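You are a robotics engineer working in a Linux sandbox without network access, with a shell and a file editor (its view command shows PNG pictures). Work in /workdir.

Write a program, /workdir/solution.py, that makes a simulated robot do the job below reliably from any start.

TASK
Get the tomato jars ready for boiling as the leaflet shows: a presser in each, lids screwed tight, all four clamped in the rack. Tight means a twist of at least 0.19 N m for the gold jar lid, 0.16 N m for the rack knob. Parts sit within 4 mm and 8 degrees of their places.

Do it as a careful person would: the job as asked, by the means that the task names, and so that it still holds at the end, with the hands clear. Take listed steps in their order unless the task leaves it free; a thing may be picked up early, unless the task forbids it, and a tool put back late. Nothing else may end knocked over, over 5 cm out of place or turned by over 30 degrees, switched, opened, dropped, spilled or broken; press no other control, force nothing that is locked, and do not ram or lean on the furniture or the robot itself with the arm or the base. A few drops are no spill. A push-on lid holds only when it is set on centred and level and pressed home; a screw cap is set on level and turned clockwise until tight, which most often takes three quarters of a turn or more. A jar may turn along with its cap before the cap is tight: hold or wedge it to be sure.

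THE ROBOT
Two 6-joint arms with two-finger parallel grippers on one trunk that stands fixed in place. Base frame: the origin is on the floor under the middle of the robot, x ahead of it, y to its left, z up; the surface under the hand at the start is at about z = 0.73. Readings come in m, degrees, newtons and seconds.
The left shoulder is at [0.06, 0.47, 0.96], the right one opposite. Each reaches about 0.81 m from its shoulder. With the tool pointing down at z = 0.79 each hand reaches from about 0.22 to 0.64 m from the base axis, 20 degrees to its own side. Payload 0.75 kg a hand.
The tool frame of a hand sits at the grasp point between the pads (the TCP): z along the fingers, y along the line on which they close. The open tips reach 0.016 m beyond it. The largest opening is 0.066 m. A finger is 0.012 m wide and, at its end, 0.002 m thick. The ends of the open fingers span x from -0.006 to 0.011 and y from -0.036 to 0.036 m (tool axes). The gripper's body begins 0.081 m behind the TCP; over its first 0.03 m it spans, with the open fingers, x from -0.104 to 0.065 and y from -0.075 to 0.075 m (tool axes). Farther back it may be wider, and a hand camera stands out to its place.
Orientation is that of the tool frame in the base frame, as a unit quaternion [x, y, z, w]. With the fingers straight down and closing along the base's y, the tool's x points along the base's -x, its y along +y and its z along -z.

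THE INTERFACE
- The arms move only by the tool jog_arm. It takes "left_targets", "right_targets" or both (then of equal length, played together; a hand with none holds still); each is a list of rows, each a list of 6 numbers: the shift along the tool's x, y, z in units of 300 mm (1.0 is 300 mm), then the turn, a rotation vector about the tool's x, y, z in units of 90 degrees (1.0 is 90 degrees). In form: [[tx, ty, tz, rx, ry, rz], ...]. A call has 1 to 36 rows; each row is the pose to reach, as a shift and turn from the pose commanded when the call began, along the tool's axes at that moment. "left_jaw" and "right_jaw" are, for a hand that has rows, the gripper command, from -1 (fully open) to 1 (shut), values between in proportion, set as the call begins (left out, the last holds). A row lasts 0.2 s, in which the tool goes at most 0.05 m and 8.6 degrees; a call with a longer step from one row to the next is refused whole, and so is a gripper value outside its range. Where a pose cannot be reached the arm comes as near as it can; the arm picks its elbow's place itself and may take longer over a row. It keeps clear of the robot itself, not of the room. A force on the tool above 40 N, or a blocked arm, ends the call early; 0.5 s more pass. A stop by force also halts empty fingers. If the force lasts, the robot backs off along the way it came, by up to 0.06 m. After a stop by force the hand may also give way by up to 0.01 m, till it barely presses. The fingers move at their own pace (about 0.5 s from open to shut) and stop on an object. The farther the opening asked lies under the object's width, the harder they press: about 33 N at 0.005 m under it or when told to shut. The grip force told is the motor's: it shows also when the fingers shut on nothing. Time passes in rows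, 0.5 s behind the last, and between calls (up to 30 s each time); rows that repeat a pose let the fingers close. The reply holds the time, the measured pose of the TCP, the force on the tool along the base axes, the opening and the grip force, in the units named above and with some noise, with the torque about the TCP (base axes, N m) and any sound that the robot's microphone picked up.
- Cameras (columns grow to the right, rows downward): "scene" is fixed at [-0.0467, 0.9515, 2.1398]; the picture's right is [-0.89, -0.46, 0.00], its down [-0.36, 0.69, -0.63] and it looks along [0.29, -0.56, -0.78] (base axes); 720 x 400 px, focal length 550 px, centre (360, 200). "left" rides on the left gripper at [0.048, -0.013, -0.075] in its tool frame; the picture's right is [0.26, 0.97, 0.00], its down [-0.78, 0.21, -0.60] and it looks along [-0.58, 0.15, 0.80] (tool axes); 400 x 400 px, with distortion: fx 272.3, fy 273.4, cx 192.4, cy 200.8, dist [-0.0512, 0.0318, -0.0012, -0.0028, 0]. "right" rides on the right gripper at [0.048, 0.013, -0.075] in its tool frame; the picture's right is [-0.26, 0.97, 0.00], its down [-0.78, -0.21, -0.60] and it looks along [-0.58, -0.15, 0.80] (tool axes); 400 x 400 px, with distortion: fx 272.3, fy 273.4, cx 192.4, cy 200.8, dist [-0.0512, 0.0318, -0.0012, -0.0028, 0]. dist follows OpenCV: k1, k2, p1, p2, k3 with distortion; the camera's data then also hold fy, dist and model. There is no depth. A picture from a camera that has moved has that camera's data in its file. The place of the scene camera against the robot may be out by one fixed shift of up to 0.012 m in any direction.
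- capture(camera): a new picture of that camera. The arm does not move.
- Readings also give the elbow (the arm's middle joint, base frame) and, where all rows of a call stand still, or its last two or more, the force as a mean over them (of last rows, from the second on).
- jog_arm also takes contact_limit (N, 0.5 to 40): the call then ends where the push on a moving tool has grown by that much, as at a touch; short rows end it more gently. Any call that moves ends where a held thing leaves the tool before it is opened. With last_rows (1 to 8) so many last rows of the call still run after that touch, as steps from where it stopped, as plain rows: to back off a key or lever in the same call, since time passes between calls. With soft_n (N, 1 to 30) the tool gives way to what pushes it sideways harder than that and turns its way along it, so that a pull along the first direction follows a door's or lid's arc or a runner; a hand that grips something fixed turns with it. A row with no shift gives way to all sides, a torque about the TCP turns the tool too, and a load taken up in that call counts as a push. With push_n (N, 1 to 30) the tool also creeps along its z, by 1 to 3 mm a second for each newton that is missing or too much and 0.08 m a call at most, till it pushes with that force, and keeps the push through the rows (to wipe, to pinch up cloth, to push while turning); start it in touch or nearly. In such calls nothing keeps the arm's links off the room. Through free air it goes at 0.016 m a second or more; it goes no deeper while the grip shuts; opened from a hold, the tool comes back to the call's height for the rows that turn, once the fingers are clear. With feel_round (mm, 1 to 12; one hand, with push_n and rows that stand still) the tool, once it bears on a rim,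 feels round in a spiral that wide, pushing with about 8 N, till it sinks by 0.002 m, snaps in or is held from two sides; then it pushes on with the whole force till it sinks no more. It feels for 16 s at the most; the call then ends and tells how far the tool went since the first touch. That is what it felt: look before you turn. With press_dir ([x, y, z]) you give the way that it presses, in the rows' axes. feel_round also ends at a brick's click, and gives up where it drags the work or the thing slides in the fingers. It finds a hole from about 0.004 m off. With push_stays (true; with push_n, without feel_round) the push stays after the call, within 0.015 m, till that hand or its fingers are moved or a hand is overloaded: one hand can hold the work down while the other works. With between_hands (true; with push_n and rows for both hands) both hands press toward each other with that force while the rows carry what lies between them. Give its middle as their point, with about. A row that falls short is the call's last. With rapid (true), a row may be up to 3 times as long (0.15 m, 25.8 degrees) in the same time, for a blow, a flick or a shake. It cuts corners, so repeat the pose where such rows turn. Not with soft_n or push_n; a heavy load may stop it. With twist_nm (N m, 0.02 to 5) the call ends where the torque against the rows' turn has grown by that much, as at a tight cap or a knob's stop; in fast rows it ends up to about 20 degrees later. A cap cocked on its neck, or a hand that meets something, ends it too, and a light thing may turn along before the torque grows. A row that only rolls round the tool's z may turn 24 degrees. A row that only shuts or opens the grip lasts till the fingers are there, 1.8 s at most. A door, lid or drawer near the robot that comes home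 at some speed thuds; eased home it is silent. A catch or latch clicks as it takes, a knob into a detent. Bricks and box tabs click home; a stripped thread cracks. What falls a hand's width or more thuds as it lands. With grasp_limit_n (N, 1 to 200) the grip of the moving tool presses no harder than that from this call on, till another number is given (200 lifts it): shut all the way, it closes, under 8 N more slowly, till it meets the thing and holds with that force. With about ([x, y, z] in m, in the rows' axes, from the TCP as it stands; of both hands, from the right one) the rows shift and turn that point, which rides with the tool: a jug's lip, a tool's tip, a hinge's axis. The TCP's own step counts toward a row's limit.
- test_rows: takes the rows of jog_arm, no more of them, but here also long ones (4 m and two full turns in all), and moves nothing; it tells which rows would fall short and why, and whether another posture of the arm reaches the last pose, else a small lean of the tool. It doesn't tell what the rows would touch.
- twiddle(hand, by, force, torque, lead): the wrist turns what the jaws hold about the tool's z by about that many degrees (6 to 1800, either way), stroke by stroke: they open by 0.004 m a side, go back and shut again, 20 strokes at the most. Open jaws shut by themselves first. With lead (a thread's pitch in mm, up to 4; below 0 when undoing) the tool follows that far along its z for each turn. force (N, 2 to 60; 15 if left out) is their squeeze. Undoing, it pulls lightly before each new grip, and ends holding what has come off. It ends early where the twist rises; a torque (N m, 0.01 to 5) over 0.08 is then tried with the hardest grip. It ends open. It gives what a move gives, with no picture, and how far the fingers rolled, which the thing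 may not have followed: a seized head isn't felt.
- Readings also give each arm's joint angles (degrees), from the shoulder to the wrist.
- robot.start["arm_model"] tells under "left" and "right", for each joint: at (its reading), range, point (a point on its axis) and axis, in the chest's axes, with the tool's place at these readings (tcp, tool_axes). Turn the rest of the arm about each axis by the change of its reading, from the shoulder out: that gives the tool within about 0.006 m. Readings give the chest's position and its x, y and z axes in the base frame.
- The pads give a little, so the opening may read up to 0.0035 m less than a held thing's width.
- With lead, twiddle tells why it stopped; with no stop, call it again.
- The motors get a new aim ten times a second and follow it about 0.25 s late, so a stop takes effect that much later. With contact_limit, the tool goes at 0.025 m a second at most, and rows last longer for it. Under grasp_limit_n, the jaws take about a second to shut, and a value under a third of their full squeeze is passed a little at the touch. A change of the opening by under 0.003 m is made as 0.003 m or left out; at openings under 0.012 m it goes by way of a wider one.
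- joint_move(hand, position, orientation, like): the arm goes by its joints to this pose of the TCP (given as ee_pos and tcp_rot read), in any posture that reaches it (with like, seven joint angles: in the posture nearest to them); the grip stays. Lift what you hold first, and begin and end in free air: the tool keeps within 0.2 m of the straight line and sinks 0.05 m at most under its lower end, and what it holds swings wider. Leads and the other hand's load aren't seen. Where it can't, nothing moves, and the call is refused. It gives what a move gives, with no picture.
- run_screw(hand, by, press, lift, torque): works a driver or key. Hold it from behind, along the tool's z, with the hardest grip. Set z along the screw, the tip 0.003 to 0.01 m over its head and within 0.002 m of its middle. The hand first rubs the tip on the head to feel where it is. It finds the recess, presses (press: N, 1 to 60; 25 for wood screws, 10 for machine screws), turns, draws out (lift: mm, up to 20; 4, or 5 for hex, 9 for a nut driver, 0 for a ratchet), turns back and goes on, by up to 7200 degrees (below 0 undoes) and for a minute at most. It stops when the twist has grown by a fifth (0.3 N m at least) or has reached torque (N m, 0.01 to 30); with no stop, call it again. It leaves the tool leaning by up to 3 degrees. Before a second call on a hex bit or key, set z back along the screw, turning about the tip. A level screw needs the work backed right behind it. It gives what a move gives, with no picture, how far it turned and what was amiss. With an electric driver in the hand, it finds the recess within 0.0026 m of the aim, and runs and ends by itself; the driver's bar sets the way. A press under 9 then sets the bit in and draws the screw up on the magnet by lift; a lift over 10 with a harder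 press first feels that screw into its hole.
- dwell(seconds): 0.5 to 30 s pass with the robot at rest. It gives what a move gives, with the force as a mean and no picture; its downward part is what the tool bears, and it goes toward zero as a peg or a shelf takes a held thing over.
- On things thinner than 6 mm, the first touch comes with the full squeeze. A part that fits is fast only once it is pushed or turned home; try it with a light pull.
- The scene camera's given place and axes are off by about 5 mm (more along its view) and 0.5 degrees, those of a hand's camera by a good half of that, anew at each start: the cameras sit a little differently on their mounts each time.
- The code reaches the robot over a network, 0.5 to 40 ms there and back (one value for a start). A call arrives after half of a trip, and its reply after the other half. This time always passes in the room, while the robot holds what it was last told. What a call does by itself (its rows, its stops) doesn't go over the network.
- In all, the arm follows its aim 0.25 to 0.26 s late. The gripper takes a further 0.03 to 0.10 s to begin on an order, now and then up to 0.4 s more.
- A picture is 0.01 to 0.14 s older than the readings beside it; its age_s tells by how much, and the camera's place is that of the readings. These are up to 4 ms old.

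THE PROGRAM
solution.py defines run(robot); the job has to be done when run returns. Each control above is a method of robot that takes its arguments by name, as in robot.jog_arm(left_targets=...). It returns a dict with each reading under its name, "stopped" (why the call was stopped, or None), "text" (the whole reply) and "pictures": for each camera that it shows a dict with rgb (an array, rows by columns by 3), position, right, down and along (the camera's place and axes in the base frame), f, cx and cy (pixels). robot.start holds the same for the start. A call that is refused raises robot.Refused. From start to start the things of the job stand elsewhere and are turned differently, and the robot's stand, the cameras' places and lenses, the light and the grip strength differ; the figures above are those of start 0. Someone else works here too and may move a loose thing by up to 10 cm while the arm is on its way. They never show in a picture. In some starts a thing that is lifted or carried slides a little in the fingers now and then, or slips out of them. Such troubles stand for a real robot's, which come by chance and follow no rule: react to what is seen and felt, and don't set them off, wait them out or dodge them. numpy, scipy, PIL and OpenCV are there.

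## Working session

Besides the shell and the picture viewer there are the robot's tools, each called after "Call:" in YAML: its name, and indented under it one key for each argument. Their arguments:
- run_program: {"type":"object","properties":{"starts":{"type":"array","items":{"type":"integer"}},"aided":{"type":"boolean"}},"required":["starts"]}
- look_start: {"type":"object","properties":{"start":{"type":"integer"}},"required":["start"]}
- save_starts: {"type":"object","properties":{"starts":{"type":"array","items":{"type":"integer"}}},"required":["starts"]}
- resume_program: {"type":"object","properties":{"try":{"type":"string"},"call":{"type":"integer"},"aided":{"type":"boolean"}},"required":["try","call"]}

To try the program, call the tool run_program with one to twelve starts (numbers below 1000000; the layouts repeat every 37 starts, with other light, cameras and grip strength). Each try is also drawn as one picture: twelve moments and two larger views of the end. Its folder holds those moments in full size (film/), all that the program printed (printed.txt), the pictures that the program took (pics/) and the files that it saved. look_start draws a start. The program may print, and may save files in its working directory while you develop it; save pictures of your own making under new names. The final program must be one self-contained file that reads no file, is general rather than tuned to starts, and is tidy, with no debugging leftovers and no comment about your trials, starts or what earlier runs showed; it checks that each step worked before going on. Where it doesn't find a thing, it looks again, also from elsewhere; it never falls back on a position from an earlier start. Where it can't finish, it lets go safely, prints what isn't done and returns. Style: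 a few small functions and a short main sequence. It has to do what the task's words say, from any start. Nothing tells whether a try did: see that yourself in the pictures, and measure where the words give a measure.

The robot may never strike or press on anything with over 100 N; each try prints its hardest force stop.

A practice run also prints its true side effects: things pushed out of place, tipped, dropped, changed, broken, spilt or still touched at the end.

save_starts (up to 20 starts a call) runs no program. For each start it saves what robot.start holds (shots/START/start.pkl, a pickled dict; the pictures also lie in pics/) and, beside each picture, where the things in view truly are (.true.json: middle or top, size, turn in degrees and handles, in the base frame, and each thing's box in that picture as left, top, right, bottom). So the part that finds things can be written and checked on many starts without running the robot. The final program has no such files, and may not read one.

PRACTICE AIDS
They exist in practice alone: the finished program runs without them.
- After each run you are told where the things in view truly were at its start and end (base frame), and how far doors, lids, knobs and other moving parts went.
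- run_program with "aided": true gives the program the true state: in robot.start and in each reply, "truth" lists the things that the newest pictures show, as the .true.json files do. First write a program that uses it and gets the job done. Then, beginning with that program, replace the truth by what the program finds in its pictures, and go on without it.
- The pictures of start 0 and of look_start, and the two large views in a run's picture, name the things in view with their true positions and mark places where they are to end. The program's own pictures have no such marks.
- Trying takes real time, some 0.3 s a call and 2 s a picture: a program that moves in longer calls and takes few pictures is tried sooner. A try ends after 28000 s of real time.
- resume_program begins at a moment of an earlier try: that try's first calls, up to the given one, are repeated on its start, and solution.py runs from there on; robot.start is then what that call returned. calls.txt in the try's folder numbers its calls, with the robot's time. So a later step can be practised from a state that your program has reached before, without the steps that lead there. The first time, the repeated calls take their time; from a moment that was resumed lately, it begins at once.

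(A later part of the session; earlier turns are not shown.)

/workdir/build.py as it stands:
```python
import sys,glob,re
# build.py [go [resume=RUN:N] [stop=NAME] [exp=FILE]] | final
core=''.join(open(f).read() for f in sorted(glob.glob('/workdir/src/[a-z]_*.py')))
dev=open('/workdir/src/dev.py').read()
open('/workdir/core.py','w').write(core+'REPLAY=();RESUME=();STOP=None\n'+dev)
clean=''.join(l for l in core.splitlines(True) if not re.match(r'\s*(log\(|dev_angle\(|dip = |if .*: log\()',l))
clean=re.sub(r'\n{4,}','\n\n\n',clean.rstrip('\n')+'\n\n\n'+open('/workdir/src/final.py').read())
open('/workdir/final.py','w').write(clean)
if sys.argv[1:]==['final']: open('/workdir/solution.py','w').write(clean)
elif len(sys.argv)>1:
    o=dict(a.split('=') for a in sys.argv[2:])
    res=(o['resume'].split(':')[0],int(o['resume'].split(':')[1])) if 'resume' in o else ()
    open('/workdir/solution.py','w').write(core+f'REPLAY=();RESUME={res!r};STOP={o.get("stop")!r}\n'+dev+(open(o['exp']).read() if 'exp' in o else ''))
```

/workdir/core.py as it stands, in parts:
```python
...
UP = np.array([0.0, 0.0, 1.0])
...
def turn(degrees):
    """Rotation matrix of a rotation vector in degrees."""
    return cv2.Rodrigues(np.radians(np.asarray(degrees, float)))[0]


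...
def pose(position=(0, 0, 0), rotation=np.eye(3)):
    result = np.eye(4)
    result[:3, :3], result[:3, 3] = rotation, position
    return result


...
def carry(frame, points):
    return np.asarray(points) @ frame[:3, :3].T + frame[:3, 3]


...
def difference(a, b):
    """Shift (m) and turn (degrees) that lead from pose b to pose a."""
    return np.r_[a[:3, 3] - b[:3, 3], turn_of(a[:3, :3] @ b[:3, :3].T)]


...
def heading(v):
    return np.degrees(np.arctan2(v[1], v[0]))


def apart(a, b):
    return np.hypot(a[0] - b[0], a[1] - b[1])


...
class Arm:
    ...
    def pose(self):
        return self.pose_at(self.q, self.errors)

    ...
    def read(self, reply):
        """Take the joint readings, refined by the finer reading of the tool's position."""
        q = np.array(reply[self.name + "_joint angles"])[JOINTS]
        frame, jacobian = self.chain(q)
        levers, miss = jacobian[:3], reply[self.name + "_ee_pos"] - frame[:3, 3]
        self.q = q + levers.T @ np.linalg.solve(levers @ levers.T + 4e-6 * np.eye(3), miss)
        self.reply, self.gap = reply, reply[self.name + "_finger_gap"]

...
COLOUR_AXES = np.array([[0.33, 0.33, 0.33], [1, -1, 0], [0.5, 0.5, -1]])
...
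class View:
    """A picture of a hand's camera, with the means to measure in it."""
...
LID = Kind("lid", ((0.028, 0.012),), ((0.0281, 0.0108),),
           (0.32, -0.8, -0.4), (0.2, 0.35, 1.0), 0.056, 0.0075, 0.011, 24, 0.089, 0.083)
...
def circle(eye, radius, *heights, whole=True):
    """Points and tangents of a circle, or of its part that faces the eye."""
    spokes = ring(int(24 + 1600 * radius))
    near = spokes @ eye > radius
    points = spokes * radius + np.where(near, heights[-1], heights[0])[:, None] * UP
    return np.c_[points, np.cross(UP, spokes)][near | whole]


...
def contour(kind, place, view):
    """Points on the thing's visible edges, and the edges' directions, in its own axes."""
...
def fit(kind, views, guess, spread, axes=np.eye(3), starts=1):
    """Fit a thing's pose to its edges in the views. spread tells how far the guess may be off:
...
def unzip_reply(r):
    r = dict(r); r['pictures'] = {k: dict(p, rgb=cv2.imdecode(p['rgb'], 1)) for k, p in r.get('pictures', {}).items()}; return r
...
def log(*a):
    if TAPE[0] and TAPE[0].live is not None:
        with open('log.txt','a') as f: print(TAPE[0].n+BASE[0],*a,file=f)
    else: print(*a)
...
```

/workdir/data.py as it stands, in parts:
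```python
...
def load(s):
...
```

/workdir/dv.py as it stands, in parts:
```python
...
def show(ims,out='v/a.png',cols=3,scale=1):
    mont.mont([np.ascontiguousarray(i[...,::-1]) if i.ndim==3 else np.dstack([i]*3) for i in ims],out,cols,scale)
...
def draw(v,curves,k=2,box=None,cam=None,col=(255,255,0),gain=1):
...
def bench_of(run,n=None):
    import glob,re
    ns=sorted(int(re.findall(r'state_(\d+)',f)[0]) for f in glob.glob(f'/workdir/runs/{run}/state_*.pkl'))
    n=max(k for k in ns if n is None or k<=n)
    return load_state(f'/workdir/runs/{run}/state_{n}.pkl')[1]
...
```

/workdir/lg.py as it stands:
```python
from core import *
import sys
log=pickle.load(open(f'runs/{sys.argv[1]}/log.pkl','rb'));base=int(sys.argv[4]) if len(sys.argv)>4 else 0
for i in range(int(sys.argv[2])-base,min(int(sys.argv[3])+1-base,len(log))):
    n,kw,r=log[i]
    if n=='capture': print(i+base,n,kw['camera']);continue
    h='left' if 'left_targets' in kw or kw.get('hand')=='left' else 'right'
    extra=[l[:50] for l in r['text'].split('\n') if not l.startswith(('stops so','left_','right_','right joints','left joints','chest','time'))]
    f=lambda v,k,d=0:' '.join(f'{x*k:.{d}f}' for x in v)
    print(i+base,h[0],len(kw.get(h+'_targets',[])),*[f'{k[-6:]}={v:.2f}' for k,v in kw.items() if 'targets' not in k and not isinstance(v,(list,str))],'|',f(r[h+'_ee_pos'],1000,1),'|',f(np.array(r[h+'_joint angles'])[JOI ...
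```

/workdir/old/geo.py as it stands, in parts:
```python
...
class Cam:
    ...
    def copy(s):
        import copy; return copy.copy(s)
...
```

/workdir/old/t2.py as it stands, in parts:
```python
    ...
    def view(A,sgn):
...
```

```bash
cd /workdir && sed -n 1,200p runs/049_start83/log.txt | cut -c1-220 | head -70; echo ...; tail -40 runs/049_start83/log.txt | cut -c1-220; df -h . | tail -1
```

```text
0 == calibrate_arms []
37 done measuring the rack 58s
37 == survey []
70 rack [407.19 106.49] 0.91
70 survey [('c', 592, -91), ('j', 507, 433), ('j', 598, 467), ('j', 607, 370), ('j', 495, 294), ('l', 390, -238), ('l', 483, -108), ('l', 595, -240), ('l', 207, -52), ('k', 471, -239), ('p', 288, 418), ('p', 369, 491), (
70 done looking over the table 93s
70 == pack ['jar', 0]
75 rack [407.49 106.42] 0.95
75   plan [29.9  0. ]
78 rack [407.18 106.4 ] 0.93
81   gripped 7.3 [1.32 0.03 3.92]
82   slid [305.59  89.2  730.  ] [307.43  93.31 728.71] [10.4, -12.3, -8.2]
83   slid [304.  52. 730.] [299.13  53.35 733.76] [-6.0, 12.3, -4.2]
90 rack [300.82  51.83] 0.93
94   fit jar [505.72 432.85 738.51] 0.4 0.84 0.95
94   plan [29.92  0.  ]
98   fit jar [505.41 433.03 738.48] 0.2 0.86 0.96
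105   gripped 55.6 [ 2.69 -0.13  8.73]
112   held [ 0.1   0.09 -0.51  0.1   0.22 -0.  ] 0.77
113   watch [ 1.1  -0.27  0.25] 0.9
116   over [-0.07  0.46 29.27]
118   down [ 1.7   0.27 -1.31] [-3.7, 8.7, 6.5]
124 rack [300.76  51.68] 0.91
124   fit jar [349.89  12.8  738.33] 1.4 0.71 0.79
124 done jar 1 105s
124 == pack ['jar', 1]
128   fit jar [495.23 293.69 738.14] 0.3 0.83 0.93
128   plan [29.74  0.  ]
133   fit jar [494.92 294.31 738.15] 0.4 0.82 0.96
137   gripped 55.6 [ 2.87 -0.14  8.63]
142   held [ 0.37  0.22 -0.16 -0.    0.24  0.  ] 0.75
143   watch [ 1.2  -0.29  0.1 ] 0.89
145   over [-0.32  0.61 27.68]
147   down [ 0.11 -0.28 -1.37] [1.4, -2.8, 4.3]
153 rack [300.72  51.93] 0.95
153   fit jar [258.92   1.27 736.42] 1.1 0.77 0.87
153 done jar 2 57s
153 == pack ['jar', 2]
157   fit jar [598.93 467.15 738.64] 0.4 0.8 0.97
157   plan [28.61  0.  ]
160   fit jar [599.12 467.89 738.84] 0.5 0.83 0.94
172   gripped 56.3 [ 4.34 -0.08 10.68]
177   held [ 0.55  0.28 -0.43 -0.02  0.26 -0.  ] 0.8
178   watch [ 1.16 -0.39  0.15] 0.96
180   over [-0.7  -0.59 27.29]
182   down [-0.03 -0.71 -0.81] [-0.2, -1.7, 6.6]
188 rack [300.78  51.66] 0.96
188   fit jar [340.72 101.22 735.92] 0.4 0.79 0.9
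188 done jar 3 59s
188 == pack ['jar', 3]
192   fit jar [607.94 370.05 738.4 ] 0.5 0.83 0.96
192   plan [29.45  4.  ]
199   fit jar [607.89 370.3  738.49] 0.6 0.79 0.96
205   gripped 56.0 [2.58 0.4  9.8 ]
211   held [ 0.51 -0.31 -0.64  0.02  0.07  0.  ] 0.77
212   watch [ 1.14 -0.18  0.13] 0.94
215   over [-1.53 -0.69 27.88]
217   down [-1.6  -0.42 -0.72] [0.2, -1.7, 5.6]
223 rack [300.82  51.97] 0.94
223   fit jar [248.6   91.72 736.67] 0.5 0.84 0.89
223 done jar 4 59s
223 == pack ['presser', 0]
227   fit presser [289.19 418.73 731.04] 1.5 0.96 0.6
227   plan [29.92  0.  ]
229   fit presser [289.56 418.83 730.7 ] 0.4 0.86 0.65
234   gripped 10.9 [ 2.46 -0.04  9.98]
238   held [ 0.69  0.05 -0.4  -0.31 -0.36  0.  ] 0.91
239   watch [ 1.06 -0.52  0.15] 0.93
244   over [-0.46 -0.4  27.48]
246   down [ 1.29 -2.97  0.93] [1.2, -3.3, 7.3]
...
421   plan [-inf   0.]
421   plan [-inf   0.]
421   plan [-inf   0.]
421 TROUBLE a lid cannot be gripped where it is
457 rack [300.59  52.08] 0.9
457 survey [('c', 592, -91), ('l', 483, -108), ('l', 594, -240), ('l', 207, -52), ('k', 472, -239)]
457 == pack ['lid', 1]
461 rack [300.74  52.09] 0.89
465   fit lid [207.45 -52.04 730.89] 1.1 0.84 0.75
465   plan [-inf   0.]
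465   plan [-inf   0.]
465   plan [-inf   0.]
465 TROUBLE a lid cannot be gripped where it is
501 rack [300.61  52.04] 0.91
501 survey [('c', 592, -91), ('l', 483, -108), ('l', 595, -240), ('l', 207, -52), ('k', 471, -239)]
501 == pack ['lid', 1]
505 rack [300.46  52.14] 0.88
509   fit lid [207.45 -51.91 730.84] 1.2 0.84 0.71
509   plan [-inf   0.]
509   plan [-inf   0.]
509   plan [-inf   0.]
509 TROUBLE a lid cannot be gripped where it is
545 rack [300.65  52.  ] 0.91
545 survey [('c', 592, -91), ('l', 483, -108), ('l', 595, -240), ('l', 207, -52), ('k', 471, -239)]
545 == pack ['lid', 1]
549 rack [300.73  52.14] 0.89
553   fit lid [207.52 -52.27 731.18] 1.2 0.85 0.73
553   plan [-inf   0.]
553   plan [-inf   0.]
553   plan [-inf   0.]
553 TROUBLE a lid cannot be gripped where it is
589 rack [300.61  52.07] 0.91
589 survey [('c', 592, -91), ('l', 483, -108), ('l', 594, -240), ('l', 207, -52), ('k', 472, -239)]
589 == pack ['lid', 1]
593 rack [300.66  52.25] 0.9
597   fit lid [207.58 -52.22 730.94] 1.3 0.84 0.76
597   plan [-inf   0.]
597   plan [-inf   0.]
597   plan [-inf   0.]
597 TROUBLE a lid cannot be gripped where it is
/dev/vda        252G   16G   66G  20% /
```

```bash
cd /workdir && python lg.py 049_start74 446 460; grep -n "" runs/049_start74/log.txt | awk -F: '{split($2,a," "); if (a[1]>=436 && a[1]<=470) print}' | cut -c1-200; cat t83.py
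```

```text
446 r 3 ht_jaw=1.00 | 494.3 -315.9 757.7 | 18 33 107 7 24 -11 | 55.4 | 3 0 3 | 0.11
447 r 11 | 492.9 -315.2 859.6 | 18 20 105 6 39 -9 | 55.4 | -2 1 -6 | -0.07
448 r 32 | 346.5 47.8 862.3 | 60 44 62 5 59 -8 | 55.4 | -8 -14 1 | -0.1
449 r 3 | 346.9 51.0 853.4 | 60 45 62 5 58 -8 | 55.4 | -9 -13 -0 | 0.03
450 capture right
451 capture left
452 r 6 | 345.9 50.1 846.1 | 60 45 63 6 56 -8 | 55.4 | 6 13 -2 | -0.11
453 r 4 | 345.8 47.5 843.8 | 60 45 64 6 56 -8 | 55.4 | 2 4 -3 | 0.01
454 r 9 | 347.8 47.7 835.7 | 59 46 64 6 55 -8 | 55.4 | -4 -5 8 | -0.07
455 r 3 ht_jaw=-0.91 | 347.1 46.4 830.0 | 59 46 64 6 55 -8 | 63.3 | 1 3 4 | -0.09
456 r 7 | 343.9 43.6 880.7 | 59 42 61 6 63 -8 | 63.3 | -1 0 -6 | 0.03
457 r 5 | 346.7 47.8 893.4 | 59 42 59 6 64 -8 | 63.3 | -2 -2 -5 | -0.12
458 r 12 ht_jaw=-1.00 | 312.1 -53.2 896.2 | 55 25 87 12 60 -50 | 66.0 | 6 10 -2 | -0.11
459 capture right
460 r 20 ht_jaw=-1.00 | 281.8 -9.7 904.7 | 61 38 63 8 84 30 | 66.0 | -8 -15 -2 | 0.12
143:436 rack [302.25   3.53] 0.9
144:436   fit lid [259.17 -45.74 813.31] 0.6 0.86 0.98
145:436 done lid 2 44s
146:436 == pack ['lid', 2]
147:440   fit lid [ 490.95 -307.17  738.32] 1.4 0.95 0.99
148:440   plan [27.89 16.  ]
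149:443   fit lid [ 491.   -308.26  738.96] 0.8 0.9 0.89
150:446   gripped 55.4 [ 5.12 -0.01 11.16]
151:450   held [-2.72 -0.44  0.88 -0.01  0.56  0.  ] 0.99
152:451   watch [0.21 2.12 0.05] 0.93
153:453   over [-0.68 -0.39  9.92]
154:454   down [1.19 0.01 1.8 ] [-4.4, -5.2, 7.8]
155:461 rack [302.26   3.61] 0.94
156:461   fit lid [341.72  54.14 808.79] 6.8 0.58 0.12
157:461 TROUBLE a lid does not sit right
from dv import *
import re,glob
from multiprocessing import Pool
F=lambda l:[float(v) for v in re.findall(r'-?\d+\.\d*(?:e[-+]\d+)?',l)]
NAME={'lid':'gold jar lid','presser':'jar presser'}
def one(run):
    L=[l for l in open(f'runs/{run}/log.txt') if l.split()[0].isdigit()];log=pickle.load(open(f'runs/{run}/log.pkl','rb'));b=bench_of(run);out=[];kind=None
    for i,l in enumerate(L):
        n=int(l.split()[0])
        if '==' in l: m=re.search(r"pack \['(\w+)', (\d)",l);kind=m and m[1];cup=m and int(m[2])
        if ' held ' in l: nh=n;hd=F(l)
        if ' plan ' in l: lean=F(l)[-1]
        if '  over ' in l and kind in NAME:
            arm=b.arms[log[nh][1]['camera']=='right'];T=log[nh][2]['truth']
            def P(k):
                while 'left_ee_pos' not in log[k][2]: k-=1
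                arm.read(log[k][2]);return arm.pose
            p0=P(nh)
            try:
                t=min((t for t in T if t['name']==NAME[kind]),key=lambda t:np.linalg.norm(t['centre']-p0[:3,3]));j=min((t for t in T if t['name']=='small tomato jar'),key=lambda t:apart(t['centre'],p0[:3,3]))
            except ValueError: continue
            if apart(j['centre'],t['centre'])>.012: continue
            loc=carry(np.linalg.inv(p0),t['centre']);R=turn(UP*-heading(-p0[:3,0]))
            e1=R@(carry(P(n),loc)-j['centre'])*1e3;e2=R@(carry(P(n+1),loc)-j['centre'])*1e3;est=R@F(l)[:3]
            nxt=L[i+1];tilt=next((F(m)[3] for m in L[i+1:i+7] if f'fit {kind}' in m),-1)
            out.append((kind,run,n,cup,lean,*(e1-est)[:2],*e1[:2],*e2[:2],'caught' in nxt,F(nxt)[2] if 'down' in nxt else np.nan,tilt,t.get('tilt',0),hd[0]))
    return out
with Pool(2) as Pl: R=sum(Pl.map(one,[f.split('/')[1] for f in sorted(glob.glob('runs/04[4689]_*/log.pkl'))]),[])
pickle.dump(R,open('v/r83.pkl','wb'))
for k in NAME:
    A=np.array([r[3:] for r in R if r[0]==k],float);print(k,len(A))
    print(' est err',A[:,2:4].mean(0),A[:,2:4].std(0),' over',A[:,4:6].mean(0),A[:,4:6].std(0),' down',A[:,6:8].mean(0),A[:,6:8].std(0),'true tilt',np.percentile(A[:,11],[50,90,100]))
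    for c in range(4): B=A[A[:,0]==c];print('  cup',c,B[:,2:8].mean(0),'lean',B[:,1].mean().round())
    print(' z',np.nanpercentile(A[:,9],[0,10,50,90,97,100]),'tilt',np.percentile(A[A[:,10]>=0,10],[50,90,97,99,100]))
    for r in R:
        if r[0]==k and(r[11] or r[13]>3 or r[12]>1.7): print('  ',r[1][2:],r[2],np.array(r[3:],float))
```

```bash
cd /workdir && sed -i "s/if 'down' in nxt else/if '  down ' in nxt else/" t83.py && python build.py && time python t83.py 2>&1 | tail -60
```

```text
   9_start77 457 [ 3.    4.    0.93 -0.19  1.31  0.26  2.78 -0.47  0.    1.72  0.6   0.   -0.23]
   9_start79 446 [ 1.    0.    0.55  0.62  0.19  0.38  0.93  0.39  0.    1.72  0.1   0.   -0.02]
   9_start87 493 [ 2.   12.    1.11  0.89  0.56  0.48  4.05  0.45  0.    3.19  0.7   0.    0.33]
   9_start89 410 [ 0.    0.    0.04 -0.99 -0.3  -1.11  0.72 -1.66  0.    1.94  0.6   1.   -0.21]
   9_start89 438 [ 1.    0.   -0.24 -0.05 -0.53  0.25  0.79 -0.06  0.    1.83  0.9   0.   -0.73]
   9_start89 470 [ 2.   16.   -0.04  0.44  0.82  1.95  1.28  1.13  0.    1.83  0.7   1.   -0.83]
   9_start89 493 [ 3.    0.    0.01 -0.63  0.06 -0.79  0.84 -0.52  0.    1.93  0.6   0.   -0.31]
   9_start93 445 [ 1.    0.    1.15 -0.12  1.28 -0.2   2.1  -0.32  0.    1.89  0.6   1.    0.43]
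   9_start95 461 [ 3.    4.    0.98  0.17  0.9   0.04  1.42 -0.07  0.    1.72  0.7   1.   -0.88]
   9_start98 406 [ 0.    4.    0.55 -0.17  0.75  0.5   2.71  1.53  1.     nan  0.3   3.   -0.84]
presser 129
 est err [-0.17  0.17] [0.57 0.51]  over [-0.21  0.09] [0.73 0.67]  down [ 0.17 -0.07] [1.71 0.84] true tilt [1. 1. 4.]
  cup 0 [-0.2   0.01 -0.15 -0.04  0.22 -0.32] lean 14.0
  cup 1 [-0.35  0.13 -0.49 -0.03 -0.24 -0.2 ] lean 6.0
  cup 2 [-0.08  0.43 -0.07  0.32  0.45  0.16] lean 1.0
  cup 3 [-0.04  0.1  -0.12  0.12  0.26  0.08] lean 5.0
 z [0.09 0.93 1.42 2.01 2.49 2.92] tilt [0.6  1.1  1.32 1.47 2.3 ]
   4_start42 310 [ 1.   16.    0.19  0.46 -0.42  0.07 -0.41 -0.51  0.    2.17  1.1   4.   -0.01]
   4_start42 374 [ 3.   20.    0.04 -0.33 -0.03 -0.5   1.67  0.52  0.    1.73  0.4   0.    0.88]
   4_start51 329 [ 0.    8.    0.34  1.21 -0.11  1.41  1.48  1.24  0.    1.88  0.8   1.    0.49]
   4_start51 384 [ 2.    0.   -0.13  0.77 -0.59  0.11  0.82  0.34  0.    1.75  0.8   1.   -0.37]
   4_start51 414 [ 3.   12.   -0.5  -0.43 -0.05 -0.66  0.15 -0.06  0.    1.86  0.6   1.    0.42]
   4_start53 287 [ 1.   16.   -0.37 -0.65 -1.15 -0.59 -0.36 -0.57  0.    1.97  0.3   1.   -0.33]
   4_start59 270 [ 0.   20.   -0.71 -0.54  0.03 -0.78 -0.4  -2.44  0.    1.74  0.5   1.    0.8 ]
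   4_start59 301 [ 1.   16.   -0.43 -0.04 -0.9   0.16  1.92  0.05  0.    2.04  1.2   0.   -1.59]
   4_start59 333 [ 2.    8.   -0.46  0.39 -1.12  0.95 -2.26  0.59  0.    1.74  0.9   1.    0.34]
   4_start59 407 [ 3.   16.   -0.76  0.44 -0.72  0.88  1.36 -0.01  0.    2.51  0.5   1.   -0.41]
   4_start63 284 [ 1.    0.    0.05 -0.2  -0.08 -0.75 -0.42 -0.47  0.    1.86  0.3   0.   -0.42]
   4_start63 339 [ 3.    0.   -0.    0.22  0.57  0.8   0.85  0.92  0.    2.49  0.3   1.    0.03]
   6_start38 421 [ 1.    8.   -0.66  0.41 -1.18  0.66 -3.85  0.09  0.    1.78  1.1   3.   -0.04]
   6_start38 453 [ 2.    0.   -0.49  1.04 -1.38  0.96  0.41  0.23  0.    1.77  0.9   1.    0.21]
   6_start39 502 [ 0.   16.   -0.1   0.09 -0.65  0.12 -0.57  0.35  0.    2.14  0.3   3.   -0.1 ]
   6_start41 291 [ 2.    0.    0.34  0.74 -0.46  0.71  4.64  0.59  1.     nan  0.9   0.    0.32]
   6_start41 320 [ 3.   16.    0.74  0.64  0.03  0.43 -0.01  0.56  0.    1.75  0.4   1.    0.21]
   6_start49 425 [ 0.   12.    0.15 -0.44  0.65  0.13  4.65  0.55  1.     nan  0.4   0.   -0.74]
   6_start49 723 [ 3.    0.    0.3   0.08 -0.78 -0.16 -1.8  -0.1   0.    2.01  0.3   0.    0.27]
   8_start38 368 [ 0.   16.    0.12  0.45  0.66  0.39  0.44  0.2   0.    2.53  0.6   0.   -0.27]
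   8_start38 401 [ 1.    0.    0.72  0.41  1.3   0.2   3.55 -0.53  1.     nan  0.1   1.    0.75]
   8_start39 461 [ 3.    0.   -0.34 -0.09 -0.43 -0.09  0.24 -0.24  0.    1.92  1.1   1.   -0.12]
   8_start49 243 [ 0.   16.   -0.47 -0.94 -0.31 -1.49  0.5  -1.65  0.    1.83  0.7   0.    0.94]
   8_start49 385 [ 1.    4.    0.03  0.18 -0.31 -0.61 -1.33 -0.21  0.    2.01  0.5   1.   -0.76]
   8_start49 433 [ 3.    0.   -0.24  0.61 -0.62  0.59  0.35  0.49  0.    1.83  0.5   0.    0.14]
   8_start55 257 [ 0.   20.   -0.84 -0.21 -1.29 -0.71 -0.15 -0.63  0.    1.91  0.4   1.   -0.22]
   8_start55 356 [ 3.    0.   -0.17  0.77 -1.15  1.17  0.66  0.93  0.    2.21  0.5   0.   -0.16]
   8_start82 448 [ 2.    0.   -0.73 -0.12 -1.38 -0.21 -1.69 -0.58  0.    1.75  0.9   1.   -1.29]
   9_start77 253 [ 0.   12.    0.37 -0.29  0.72  0.28  1.32  1.04  0.    1.78  0.8   0.    0.19]
   9_start78 241 [ 0.   12.    0.56 -0.05  0.94  0.46  5.09 -0.5   1.     nan  0.3   0.    0.75]
   9_start79 307 [ 0.   12.    0.31  0.18  0.26 -0.51 -1.36 -0.83  0.    1.8   0.8   1.    0.69]
   9_start79 332 [ 1.    4.   -0.6  -0.5  -0.99 -0.82 -2.28 -0.86  0.    1.8   1.2   1.   -0.73]
   9_start79 362 [ 2.    0.    0.48  0.34  0.68 -0.41  1.27 -0.66  0.    1.96  1.5   1.   -0.45]
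   9_start79 388 [ 3.   20.    0.12 -0.31  0.19  0.57  2.7   0.59  0.    2.49  0.4   1.   -0.18]
   9_start93 292 [ 0.   16.    0.47  0.89  0.49  1.04  1.15  1.17  0.    1.94  1.1   3.    0.07]
   9_start95 254 [ 0.   12.    0.24  0.22  0.11 -0.05 -3.49 -0.54  0.    1.79  0.6   0.    1.96]
   9_start95 338 [ 3.    0.    0.67  0.34  0.95 -0.15  4.73 -0.24  1.     nan  0.7   1.    0.38]
   9_start97 271 [ 1.    8.   -0.31  0.71 -0.63  0.3   5.49  1.32  1.     nan  0.4   3.   -0.01]
   9_start98 233 [ 0.   16.   -1.29  0.23 -2.4   0.45 -2.71 -0.09  0.    1.84  0.4   1.    0.69]
   9_start99 307 [ 0.   12.    0.82  0.27  0.86  0.07  1.89 -0.15  0.    2.92  0.6   0.   -0.25]
   9_start99 335 [ 1.    0.   -0.58 -0.2  -0.6   0.01 -2.24  0.08  0.    2.13  0.4   0.    0.07]
   9_start99 434 [ 2.    0.   -0.37  0.65 -0.5   0.75  0.24  0.27  0.    2.1   0.6   0.   -0.23]
   9_start99 460 [ 3.    0.    0.06  0.52 -0.54  0.28 -0.67  0.25  0.    2.11  0.7   0.   -0.17]
real	0m2.125s
user	0m3.547s
sys	0m0.402s
```

```bash
cd /workdir && cat > t84.py <<'E'
import pickle,numpy as np
np.set_printoptions(precision=1,suppress=True,linewidth=200)
R=[r for r in pickle.load(open('v/r83.pkl','rb')) if r[0]=='lid']
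A=np.array([r[3:] for r in R],float);print(len(A))
print(' est err',A[:,2:4].mean(0),A[:,2:4].std(0),' over',A[:,4:6].mean(0),A[:,4:6].std(0),' down',A[:,6:8].mean(0),A[:,6:8].std(0),'true tilt',np.percentile(A[:,11],[50,90,100]))
for c in range(4): B=A[A[:,0]==c];print('  cup',c,B[:,2:8].mean(0),'lean',B[:,1].mean().round())
print(' z',np.nanpercentile(A[:,9],[0,10,50,90,97,100]),'tilt',np.percentile(A[A[:,10]>=0,10],[50,90,97,99,100]))
print('cup lean | est err | over | down | caught z tilt truetilt held')
for r in R:
    if r[11] or r[13]>2 or r[12]>2.3 or np.hypot(r[9],r[10])>2.6: print(r[1][2:],r[2],np.array(r[3:],float))
E
python t84.py
```

```text
128
 est err [0.2 0.1] [1.  0.6]  over [0.1 0.2] [1.1 0.7]  down [1.  0.1] [1.4 0.7] true tilt [  0.    1.3 180. ]
  cup 0 [ 0.5 -0.2  0.5 -0.1  1.1 -0.2] lean 2.0
  cup 1 [ 0.1  0.3 -0.   0.4  0.9  0.3] lean 0.0
  cup 2 [-0.3  0.2 -0.4  0.2  0.8  0.2] lean 10.0
  cup 3 [0.5 0.3 0.5 0.3 1.2 0.2] lean 5.0
 z [-1.2 -0.   1.3  1.9  2.1  3.2] tilt [0.7 1.  1.7 2.7 6.8]
cup lean | est err | over | down | caught z tilt truetilt held
4_start51 498 [ 2.  12.   1.1  0.7  1.5  1.3  3.9  0.9  1.   nan  0.7  0.  -0.9]
6_start47 445 [ 0.   0.   1.6 -0.3  1.4 -0.5  4.9  0.2  1.   nan  0.4  0.  -0.2]
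6_start47 478 [ 1.   0.   0.7  0.5  1.   0.8  2.7  0.4  0.   1.1  0.8  0.  -0.9]
6_start49 782 [1.  0.  1.7 1.5 2.1 2.  3.6 1.2 0.  2.6 0.7 1.  0.6]
8_start38 521 [ 1.   0.   0.1 -0.5 -0.1  0.2  1.9  0.1  0.   2.8  0.2  1.   0.8]
8_start38 550 [ 2.  16.  -2.4  1.  -3.3  1.2 -2.7  1.7  0.   0.2  0.8  0.  -2.3]
8_start39 538 [ 2.  12.  -1.7  0.6 -1.6  0.3  1.4  0.3  1.   nan  1.   1.  -1.4]
8_start55 420 [ 0.   4.  -1.6  0.3 -1.2  0.3 -1.1 -0.4  0.  -0.1  2.7  1.  -2.2]
9_start74 453 [ 2.  16.  -1.7  0.9 -2.3  1.4 -1.2 -0.1  0.   1.8  6.8  0.  -2.7]
9_start74 563 [  2.    4.    0.7   1.    1.    0.4   3.4   0.    1.    nan  -1.  175.    0.7]
9_start74 637 [  2.    0.   -3.2  -1.   -2.7  -1.1  -1.1   0.4   1.    nan  -1.  175.   -3.6]
9_start74 717 [  2.    0.    0.7  -0.1   0.7  -0.4   4.1   0.7   1.    nan  -1.  180.   -0. ]
9_start74 782 [  2.    0.    0.7  -0.9   0.8  -1.3   2.7  -1.    1.    nan  -1.  179.   -0.4]
9_start77 457 [ 3.   4.   0.9 -0.2  1.3  0.3  2.8 -0.5  0.   1.7  0.6  0.  -0.2]
9_start79 419 [ 0.   0.  -1.2 -0.3 -1.7  0.2 -1.6 -0.9  0.   0.1  2.5  1.  -2.9]
9_start83 366 [ 0.   8.   1.  -0.1  1.3 -0.7  2.9 -1.   0.   1.1  0.5  2.   0.8]
9_start87 493 [ 2.  12.   1.1  0.9  0.6  0.5  4.   0.4  0.   3.2  0.7  0.   0.3]
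9_start98 406 [ 0.   4.   0.6 -0.2  0.7  0.5  2.7  1.5  1.   nan  0.3  3.  -0.8]
9_start99 494 [ 0.   0.   1.  -0.7  1.3 -0.6  3.9 -1.2  0.   1.6  0.7  0.   0.7]
```

```bash
cd /workdir && cat src/c_view.py | sed -n 1,105p; cat > t85.py <<'E'
from dv import *
R=[r for r in pickle.load(open('v/r83.pkl','rb')) if r[0]=='lid' and r[14]<90]
A=np.array([r[3:] for r in R],float)
print(np.corrcoef(A[:,2],A[:,12])[0,1],np.polyfit(A[:,12],A[:,2],1))
o=np.argsort(A[:,2]);print(np.c_[A[o][:,[1,2,3,12]]][np.r_[0:22,-12:0]])
E
python t85.py
```

```text
# ---------------------------------------------------------------- pictures

# Edges of a finger that stand out against the scene (mm, tool axes, y outward from the pad).
FINGER_EDGES = np.array([[[7.87, 1.0, 19.8], [13.99, 13.11, -9.38]],
                         [[-6.0, 1.3, 2.1], [-15.29, 3.9, -23.91]],
                         [[1.0, 0.0, 16.0], [6.6, 0.0, 16.0]]])
# Sections of a finger (z, x from and to, y from and to), and boxes round the rest of the hand.
FINGER_SECTIONS = np.array([[16.5, -2.5, 10, -0.5, 3], [-10, -11.5, 15, 1, 14.5],
                            [-30, -19, 20, 3, 22], [-48, -27, 27, 6, 29]])
FINGER_HULL = np.array([[x, y, z] for z, *sides in FINGER_SECTIONS for x in sides[:2] for y in sides[2:]])
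HAND_BLOCKS = [((31, -37, -106), (82, 37, -58)), ((-32, -80, -100), (32, 80, -70)),
               ((-118, -42, -160), (-30, 42, -80))]
COLOUR_AXES = np.array([[0.33, 0.33, 0.33], [1, -1, 0], [0.5, 0.5, -1]])


def camera_pose(picture):
    return measured_pose(picture["position"], [picture["right"], picture["down"], picture["along"]])


def on_finger(points, gap, side):
    return (np.asarray(points) / 1000 + [0, gap / 2, 0]) * [1, side, 1]


class View:
    """A picture of a hand's camera, with the means to measure in it."""

    def __init__(self, arm, picture):
        self.arm, self.gap, self.rgb = arm, arm.gap, picture["rgb"]
        self.matrix = np.array([[picture["f"], 0, picture["cx"]],
                                [0, picture.get("fy", picture["f"]), picture["cy"]], [0, 0, 1]])
        self.dist = np.array(picture.get("dist", np.zeros(5)), float)
        self.colours = cv2.GaussianBlur(np.float32(self.rgb @ COLOUR_AXES.T), (0, 0), 0.7)
        self.q = arm.solve(camera_pose(picture) @ np.linalg.inv(arm.given_mount), arm.q)
        self.place()

    def place(self):
        self.tool = self.arm.pose_at(self.q, self.arm.errors)
        self.camera = self.tool @ self.arm.mount(self.arm.errors)
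        fingers = [carry(self.tool, on_finger(FINGER_HULL, self.gap, side)) for side in (-1, 1)]
        self.free = cv2.erode(self.beside(fingers), np.ones((7, 7), np.uint8), borderValue=0)

    def beside(self, bodies):
        """Mask of the pixels that these clouds of points leave uncovered."""
        mask = np.ones(self.rgb.shape[:2], np.uint8)
        for points in bodies:
            cv2.fillConvexPoly(mask, cv2.convexHull(np.int32(np.clip(self.pixels(points), -9999, 9999))), 0)
        return mask

    def without(self, bodies):
        view = copy.copy(self)
        view.free = self.free & self.beside(bodies)
        return view

    def pixels(self, points, camera=None):
        camera = self.camera if camera is None else camera
        local = (points - camera[:3, 3]) @ camera[:3, :3]
        depth = np.maximum(local[..., 2], 1e-4)
        x, y = local[..., 0] / depth, local[..., 1] / depth
        r2 = np.minimum(x * x + y * y, 2)
        k1, k2, p1, p2, k3 = self.dist
        scale = 1 + r2 * (k1 + r2 * (k2 + r2 * k3))
        bent = np.stack([x * scale + 2 * p1 * x * y + p2 * (r2 + 2 * x * x),
                         y * scale + 2 * p2 * x * y + p1 * (r2 + 2 * y * y)], -1)
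        return bent * np.diag(self.matrix)[:2] + self.matrix[:2, 2]

    def sample(self, image, pixels, smooth=cv2.INTER_LINEAR):
        grid = np.clip(pixels, -9, 999).astype(np.float32)
        return cv2.remap(image, grid[..., 0], grid[..., 1], smooth)

    def sees(self, pixels):
        return self.sample(self.free, np.reshape(pixels, (1, -1, 2)), cv2.INTER_NEAREST)[0] > 0


def brightening(view, pixels, normals, reach):
    """Where the picture brightens most along each normal, and by how much."""
    steps = np.arange(-reach - 1, reach + 1.1, 0.5)
    grey = cv2.GaussianBlur(view.rgb.mean(2).astype(np.float32), (0, 0), 0.7)
    profiles = view.sample(grey, pixels[:, None] + steps[:, None] * normals[:, None], cv2.INTER_CUBIC)
    slope = profiles[:, 2:] - profiles[:, :-2]
    best, each = slope[:, 1:-1].argmax(1) + 1, np.arange(len(slope))
    a, b, c = slope[each, best - 1], slope[each, best], slope[each, best + 1]
    offset = steps[best + 1] + np.clip(0.25 * (a - c) / np.minimum(a - 2 * b + c, -1e-6), -0.5, 0.5)
    return pixels + offset[:, None] * normals, b


def normals_of(curve):
    return unit(np.gradient(curve, axis=0)[:, ::-1] * [1, -1])


def finger_edges(view, reach):
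    """Points on the fingers' edges, with where the picture shows them."""
    mount, found = view.arm.mount(view.arm.errors), []
    for side in (-1, 1):
        middle = view.pixels(on_finger([0, 8, -5], view.gap, side), mount)
        for (first, last), count in zip(FINGER_EDGES, (8, 8, 3)):
            points = on_finger(np.linspace(first, last, count), view.gap, side)
            pixels = view.pixels(points, mount)
            normals = normals_of(pixels)
            normals *= np.sign(np.sum((pixels - middle) * normals, 1))[:, None]
            seen, contrast = brightening(view, pixels, normals, reach)
            keep = (contrast > 8) & (np.abs(seen - 200) < 195 - reach).all(1)
            found.append(np.c_[points, seen, normals][keep])
    return np.concatenate(found)


0.6432792563328068 [0.61 0.44]
[[16.   -2.68  0.23 -1.13]
 [16.   -2.44  0.96 -2.29]
 [12.   -2.16  0.34 -2.94]
 [ 0.   -1.78  0.69 -1.89]
 [12.   -1.74  0.56 -1.39]
 [16.   -1.7   0.92 -2.72]
 [16.   -1.67  0.82 -1.78]
 [ 4.   -1.62  0.32 -2.23]
 [ 0.   -1.61  0.5  -3.28]
 [ 0.   -1.48  0.39 -2.31]
 [ 0.   -1.47  1.38 -0.9 ]
 [16.   -1.33  0.51 -2.34]
 [ 0.   -1.26  0.51 -1.68]
 [ 0.   -1.22 -0.26 -2.92]
 [12.   -1.22  0.39 -1.36]
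 [ 0.   -1.2   1.49 -2.89]
 [12.   -1.14  0.22 -1.9 ]
 [ 0.   -1.09  1.26 -2.43]
 [ 0.   -0.87 -0.85 -1.1 ]
 [ 0.   -0.69  0.34 -0.3 ]
 [ 0.   -0.67  0.4  -0.73]
 [ 0.   -0.67  0.52 -0.58]
 [ 8.    1.22 -0.07  0.94]
 [ 0.    1.23  0.03  0.53]
 [24.    1.31  0.61 -0.07]
 [ 0.    1.33  0.04  0.64]
 [16.    1.36  0.29 -1.18]
 [ 0.    1.57 -0.26 -0.16]
 [ 0.    1.65  0.47  0.59]
 [ 0.    1.74  1.5   0.55]
 [ 0.    1.82 -0.53 -0.07]
 [ 0.    1.9   0.1   0.17]
 [ 0.    1.91 -0.12  0.67]
 [ 0.    1.97  1.16  1.56]]
```

```bash
cd /workdir && cat > t86.py <<'E'
# collect all hold views of lids, with truth-based offsets, for offline work
from dv import *
import re,glob
from multiprocessing import Pool
F=lambda l:[float(v) for v in re.findall(r'-?\d+\.\d*(?:e[-+]\d+)?',l)]
NAME={'lid':'gold jar lid','presser':'jar presser'}
def one(run):
    L=[l for l in open(f'runs/{run}/log.txt') if l.split()[0].isdigit()];log=pickle.load(open(f'runs/{run}/log.pkl','rb'));b=bench_of(run);out=[];kind=None
    for i,l in enumerate(L):
        n=int(l.split()[0])
        if '==' in l: m=re.search(r"pack \['(\w+)', (\d)",l);kind=m and m[1];cup=m and int(m[2])
        if ' held ' in l: nh=n;hd=F(l)
        if ' gripped ' in l: ng=n;gp=F(l)
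        if ' plan ' in l: lean=F(l)[-1]
        if '  over ' in l and kind=='lid':
            arm=copy.copy(b.arms[log[nh][1]['camera']=='right']);T=log[nh][2]['truth'];arm.reply=None;arm.robot=None
            def P(k):
                while 'left_ee_pos' not in log[k][2]: k-=1
                arm.read(log[k][2]);arm.reply=None;return arm.pose
            pg=P(ng);held=pose((0,0,0),pg[:3,:3].T);held[:3,3]=np.array(gp[1:4])/1e3-held[:3,:3]@UP*LID.grip_height
            p0=P(nh)
            try:
                t=min((t for t in T if t['name']==NAME[kind]),key=lambda t:np.linalg.norm(t['centre']-p0[:3,3]));j=min((t for t in T if t['name']=='small tomato jar'),key=lambda t:apart(t['centre'],p0[:3,3]))
            except ValueError: continue
            if apart(j['centre'],t['centre'])>.012 or t.get('tilt',0)>90: continue
            v=View(arm,unzip_reply(log[nh][2])['pictures'][arm.name]);v.colours=None
            loc=carry(np.linalg.inv(p0),t['centre']);R=turn(UP*-heading(-p0[:3,0]))
            e1=R@(carry(P(n),loc)-j['centre'])*1e3;est=R@F(l)[:3]
            arm.load=None
            out.append(dict(run=run,n=nh,view=v,held=held,hd=hd,err=(e1-est)[:2],lean=lean,t=t,j=j))
    return out
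with Pool(2) as Pl: R=sum(Pl.map(one,[f.split('/')[1] for f in sorted(glob.glob('runs/04[4689]_*/log.pkl'))]),[])
pickle.dump(R,open('v/r86.pkl','wb'));print(len(R))
E
python t86.py; cat > t87.py <<'E'
from dv import *
R=pickle.load(open('v/r86.pkl','rb'));R.sort(key=lambda r:r['err'][0])
ims=[]
for r in R[:6]+R[60:63]:
    v=r['view'];v.colours=cv2.GaussianBlur(np.float32(v.rgb @ COLOUR_AXES.T), (0, 0), 0.7)
    place,s=fit(LID,[v],v.tool@r['held'],(3,.4,3,1,5),v.tool[:3,:3],starts=24)
    h=np.linalg.inv(v.tool)@place
    print(r['run'],r['n'],r['lean'],r['err'],difference(h,r['held'])*[1e3,1e3,1e3,1,1,1],r['hd'],carry(h,UP*LID.grip_height)*1e3)
    ims.append(draw(v,[carry(place,contour(LID,place,v)[0])],k=1))
show(ims,cols=3)
E
python t87.py
```

```text
124
046_start41 549 16.0 [-2.68  0.23] [-1.22 -0.46  1.19  0.22  0.07 -0.  ] [-1.13, -0.45, 1.16, 0.15, 0.81, -0.0, 0.99] [ 1.55 -0.46 12.2 ]
048_start38 544 16.0 [-2.44  0.96] [-2.36 -0.36  1.38  0.09 -0.22  0.  ] [-2.29, -0.33, 1.35, -0.1, 0.31, -0.0, 0.99] [ 0.53 -0.35 12.14]
046_start54 689 12.0 [-2.16  0.34] [-3.   -0.46  1.59  0.18 -0.11  0.  ] [-2.94, -0.46, 1.57, 0.17, 0.29, -0.0, 0.98] [ 0.85 -0.47 11.98]
049_start95 397 0.0 [-1.78  0.69] [-1.91 -0.54  1.72  0.64 -0.11  0.  ] [-1.89, -0.59, 1.73, 0.98, -0.0, -0.0, 0.94] [ 2.02 -0.49 14.17]
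048_start39 535 12.0 [-1.74  0.56] [-1.49 -0.43  0.65 -0.02  0.21  0.  ] [-1.39, -0.41, 0.63, -0.17, 0.98, 0.0, 0.99] [ 0.75 -0.44 11.56]
049_start74 450 16.0 [-1.7   0.92] [-2.81 -0.44  0.88  0.04 -0.26  0.  ] [-2.72, -0.44, 0.88, -0.01, 0.56, 0.0, 0.99] [ 2.34 -0.45 12.03]
049_start77 365 0.0 [ 0.35 -0.18] [-0.12  0.04 -1.04  0.04  0.21 -0.  ] [-0.14, 0.04, -1.03, -0.02, 0.05, 0.0, 0.94] [3.51 0.03 9.99]
049_start87 516 12.0 [ 0.36 -0.44] [-0.94 -0.02 -0.58  0.11 -0.5   0.  ] [-0.93, -0.03, -0.58, 0.15, -0.43, 0.0, 0.99] [ 3.21 -0.05 12.29]
049_start78 503 4.0 [0.37 0.52] [ 0.59 -0.14 -0.89  0.25 -0.29 -0.  ] [0.66, -0.1, -0.87, -0.04, 0.23, 0.0, 0.99] [ 2.94 -0.07 10.98]
```

View /workdir/v/a.png

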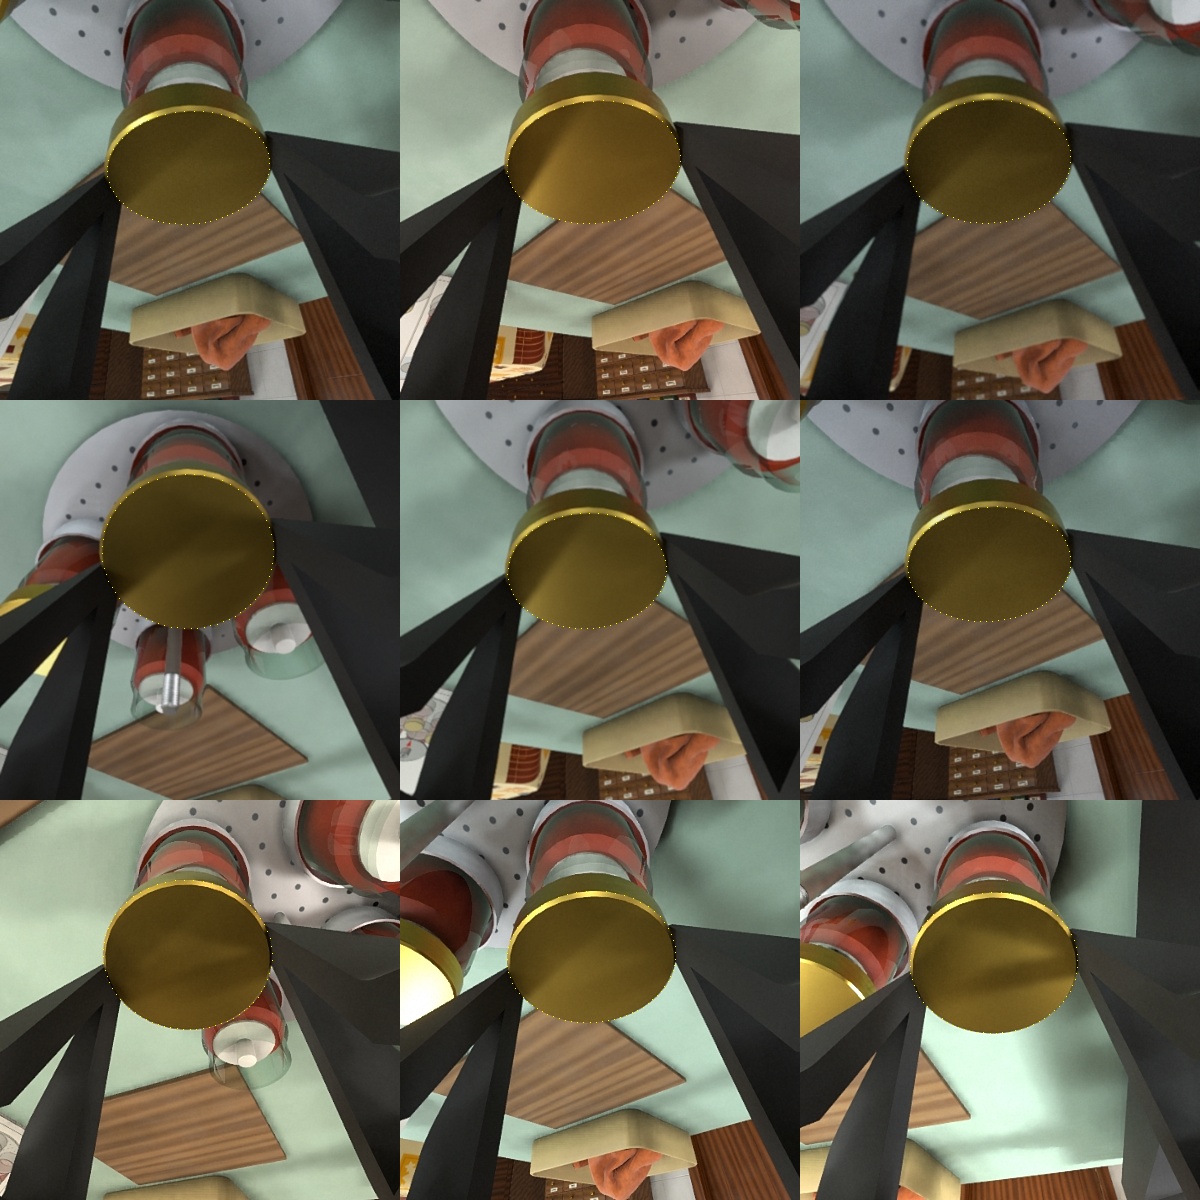

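```bash
cd /workdir && cat > t88.py <<'E'
from dv import *
import sys
from multiprocessing import Pool
R=pickle.load(open('v/r86.pkl','rb'))
def mk(var):
    def contour(kind,place,view):
        eye = carry(np.linalg.inv(place), view.camera[:3, 3])
        parts=[circle(eye,0.0281,0.0108)]
        if 'b' in var: parts.append(circle(eye,0.0281,0.0,whole=False))
        if 'i' in var: parts.append(circle(eye,0.0269,0.012,whole=False))
        if 'I' in var: parts.append(circle(eye,0.0269,0.012))
        if 'h' in var: parts.append(circle(eye*1000,0.0269,0.012,whole=False))
        if 's' in var: parts=[circle(eye,0.0281,0.0108,0)]
        if 'S' in var: parts.append(circle(eye,0.0281,0.0108,0))
        return np.hsplit(np.concatenate(parts),2)
    return contour
def go(var):
    core.contour=mk(var);out=[]
    for r in R:
        v=r['view'];v.colours=cv2.GaussianBlur(np.float32(v.rgb @ COLOUR_AXES.T), (0, 0), 0.7)
        place,s=fit(LID,[v],v.tool@r['held'],(3,.4,3,1,5),v.tool[:3,:3],starts=24)
        d=difference(np.linalg.inv(v.tool)@place,r['held'])*[1e3,1e3,1e3,1,1,1]
        dd=turn(UP*-heading(-v.tool[:3,0]))@v.tool[:3,:3]@(d[:3]-r['hd'][:3])
        out.append([*(r['err']+dd[:2]),s,*d[:5],r['lean']])
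    A=np.array(out);return var,A
with Pool(2) as P:
    for var,A in P.imap(go,sys.argv[1:]):
        print(var,'err',A[:,:2].mean(0),A[:,:2].std(0),np.percentile(A[:,0],[0,3,97,100]),'sup',np.percentile(A[:,2],[0,10,50]),'d',A[:,3:8].mean(0),A[:,3:8].std(0),'lean slope',np.polyfit(A[:,8],A[:,0],1))
E
time python t88.py x b i I h s S bi bh
```

```text
x err [0.51 0.1 ] [1.25 0.59] [-2.58 -1.86  2.99  4.47] sup [0.69 0.91 0.98] d [-0.69 -0.15 -0.16  0.34 -1.59] [1.13 0.27 0.86 1.09 3.73] lean slope [-0.03  0.65]
b err [-0.03  0.24] [1.77 0.66] [-5.36 -4.32  2.48  3.14] sup [0.64 0.87 0.92] d [-0.21 -0.02 -0.66  0.37 -1.54] [0.89 0.21 0.65 1.14 4.01] lean slope [-0.09  0.37]
i err [0.17 0.16] [1.66 0.62] [-4.74 -3.77  2.37  3.37] sup [0.7  0.91 0.94] d [-0.37 -0.09 -0.35  0.44 -2.12] [0.87 0.16 0.53 1.23 3.88] lean slope [-0.06  0.45]
I err [0.   0.23] [1.67 0.66] [-4.81 -3.92  2.26  3.18] sup [0.67 0.87 0.93] d [-0.21 -0.02 -0.65  0.38 -1.84] [0.88 0.2  0.56 1.39 3.87] lean slope [-0.07  0.31]
h err [0.13 0.16] [1.66 0.63] [-4.74 -3.79  2.33  3.3 ] sup [0.72 0.89 0.94] d [-0.33 -0.09 -0.41  0.43 -2.06] [0.86 0.17 0.53 1.29 3.86] lean slope [-0.06  0.41]
s err [0.2  0.17] [1.81 0.67] [-4.94 -3.97  3.14  4.69] sup [0.7  0.83 0.92] d [-0.4  -0.08 -0.44  0.39 -1.69] [1.   0.25 0.72 0.64 3.05] lean slope [-0.08  0.57]
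S err [0.01 0.21] [1.74 0.66] [-5.23 -4.2   2.45  3.18] sup [0.77 0.88 0.93] d [-0.24 -0.04 -0.61  0.42 -1.63] [0.88 0.24 0.63 1.38 4.02] lean slope [-0.08  0.38]
bi err [0.04 0.21] [1.76 0.65] [-5.27 -4.25  2.49  3.18] sup [0.68 0.88 0.91] d [-0.26 -0.04 -0.5   0.45 -1.99] [0.89 0.2  0.6  1.33 4.06] lean slope [-0.09  0.43]
bh err [0.03 0.21] [1.76 0.66] [-5.27 -4.25  2.44  3.16] sup [0.65 0.87 0.91] d [-0.25 -0.05 -0.52  0.44 -1.96] [0.88 0.21 0.58 1.35 3.99] lean slope [-0.08  0.41]
real	1m8.766s
user	2m2.668s
sys	0m1.930s
```

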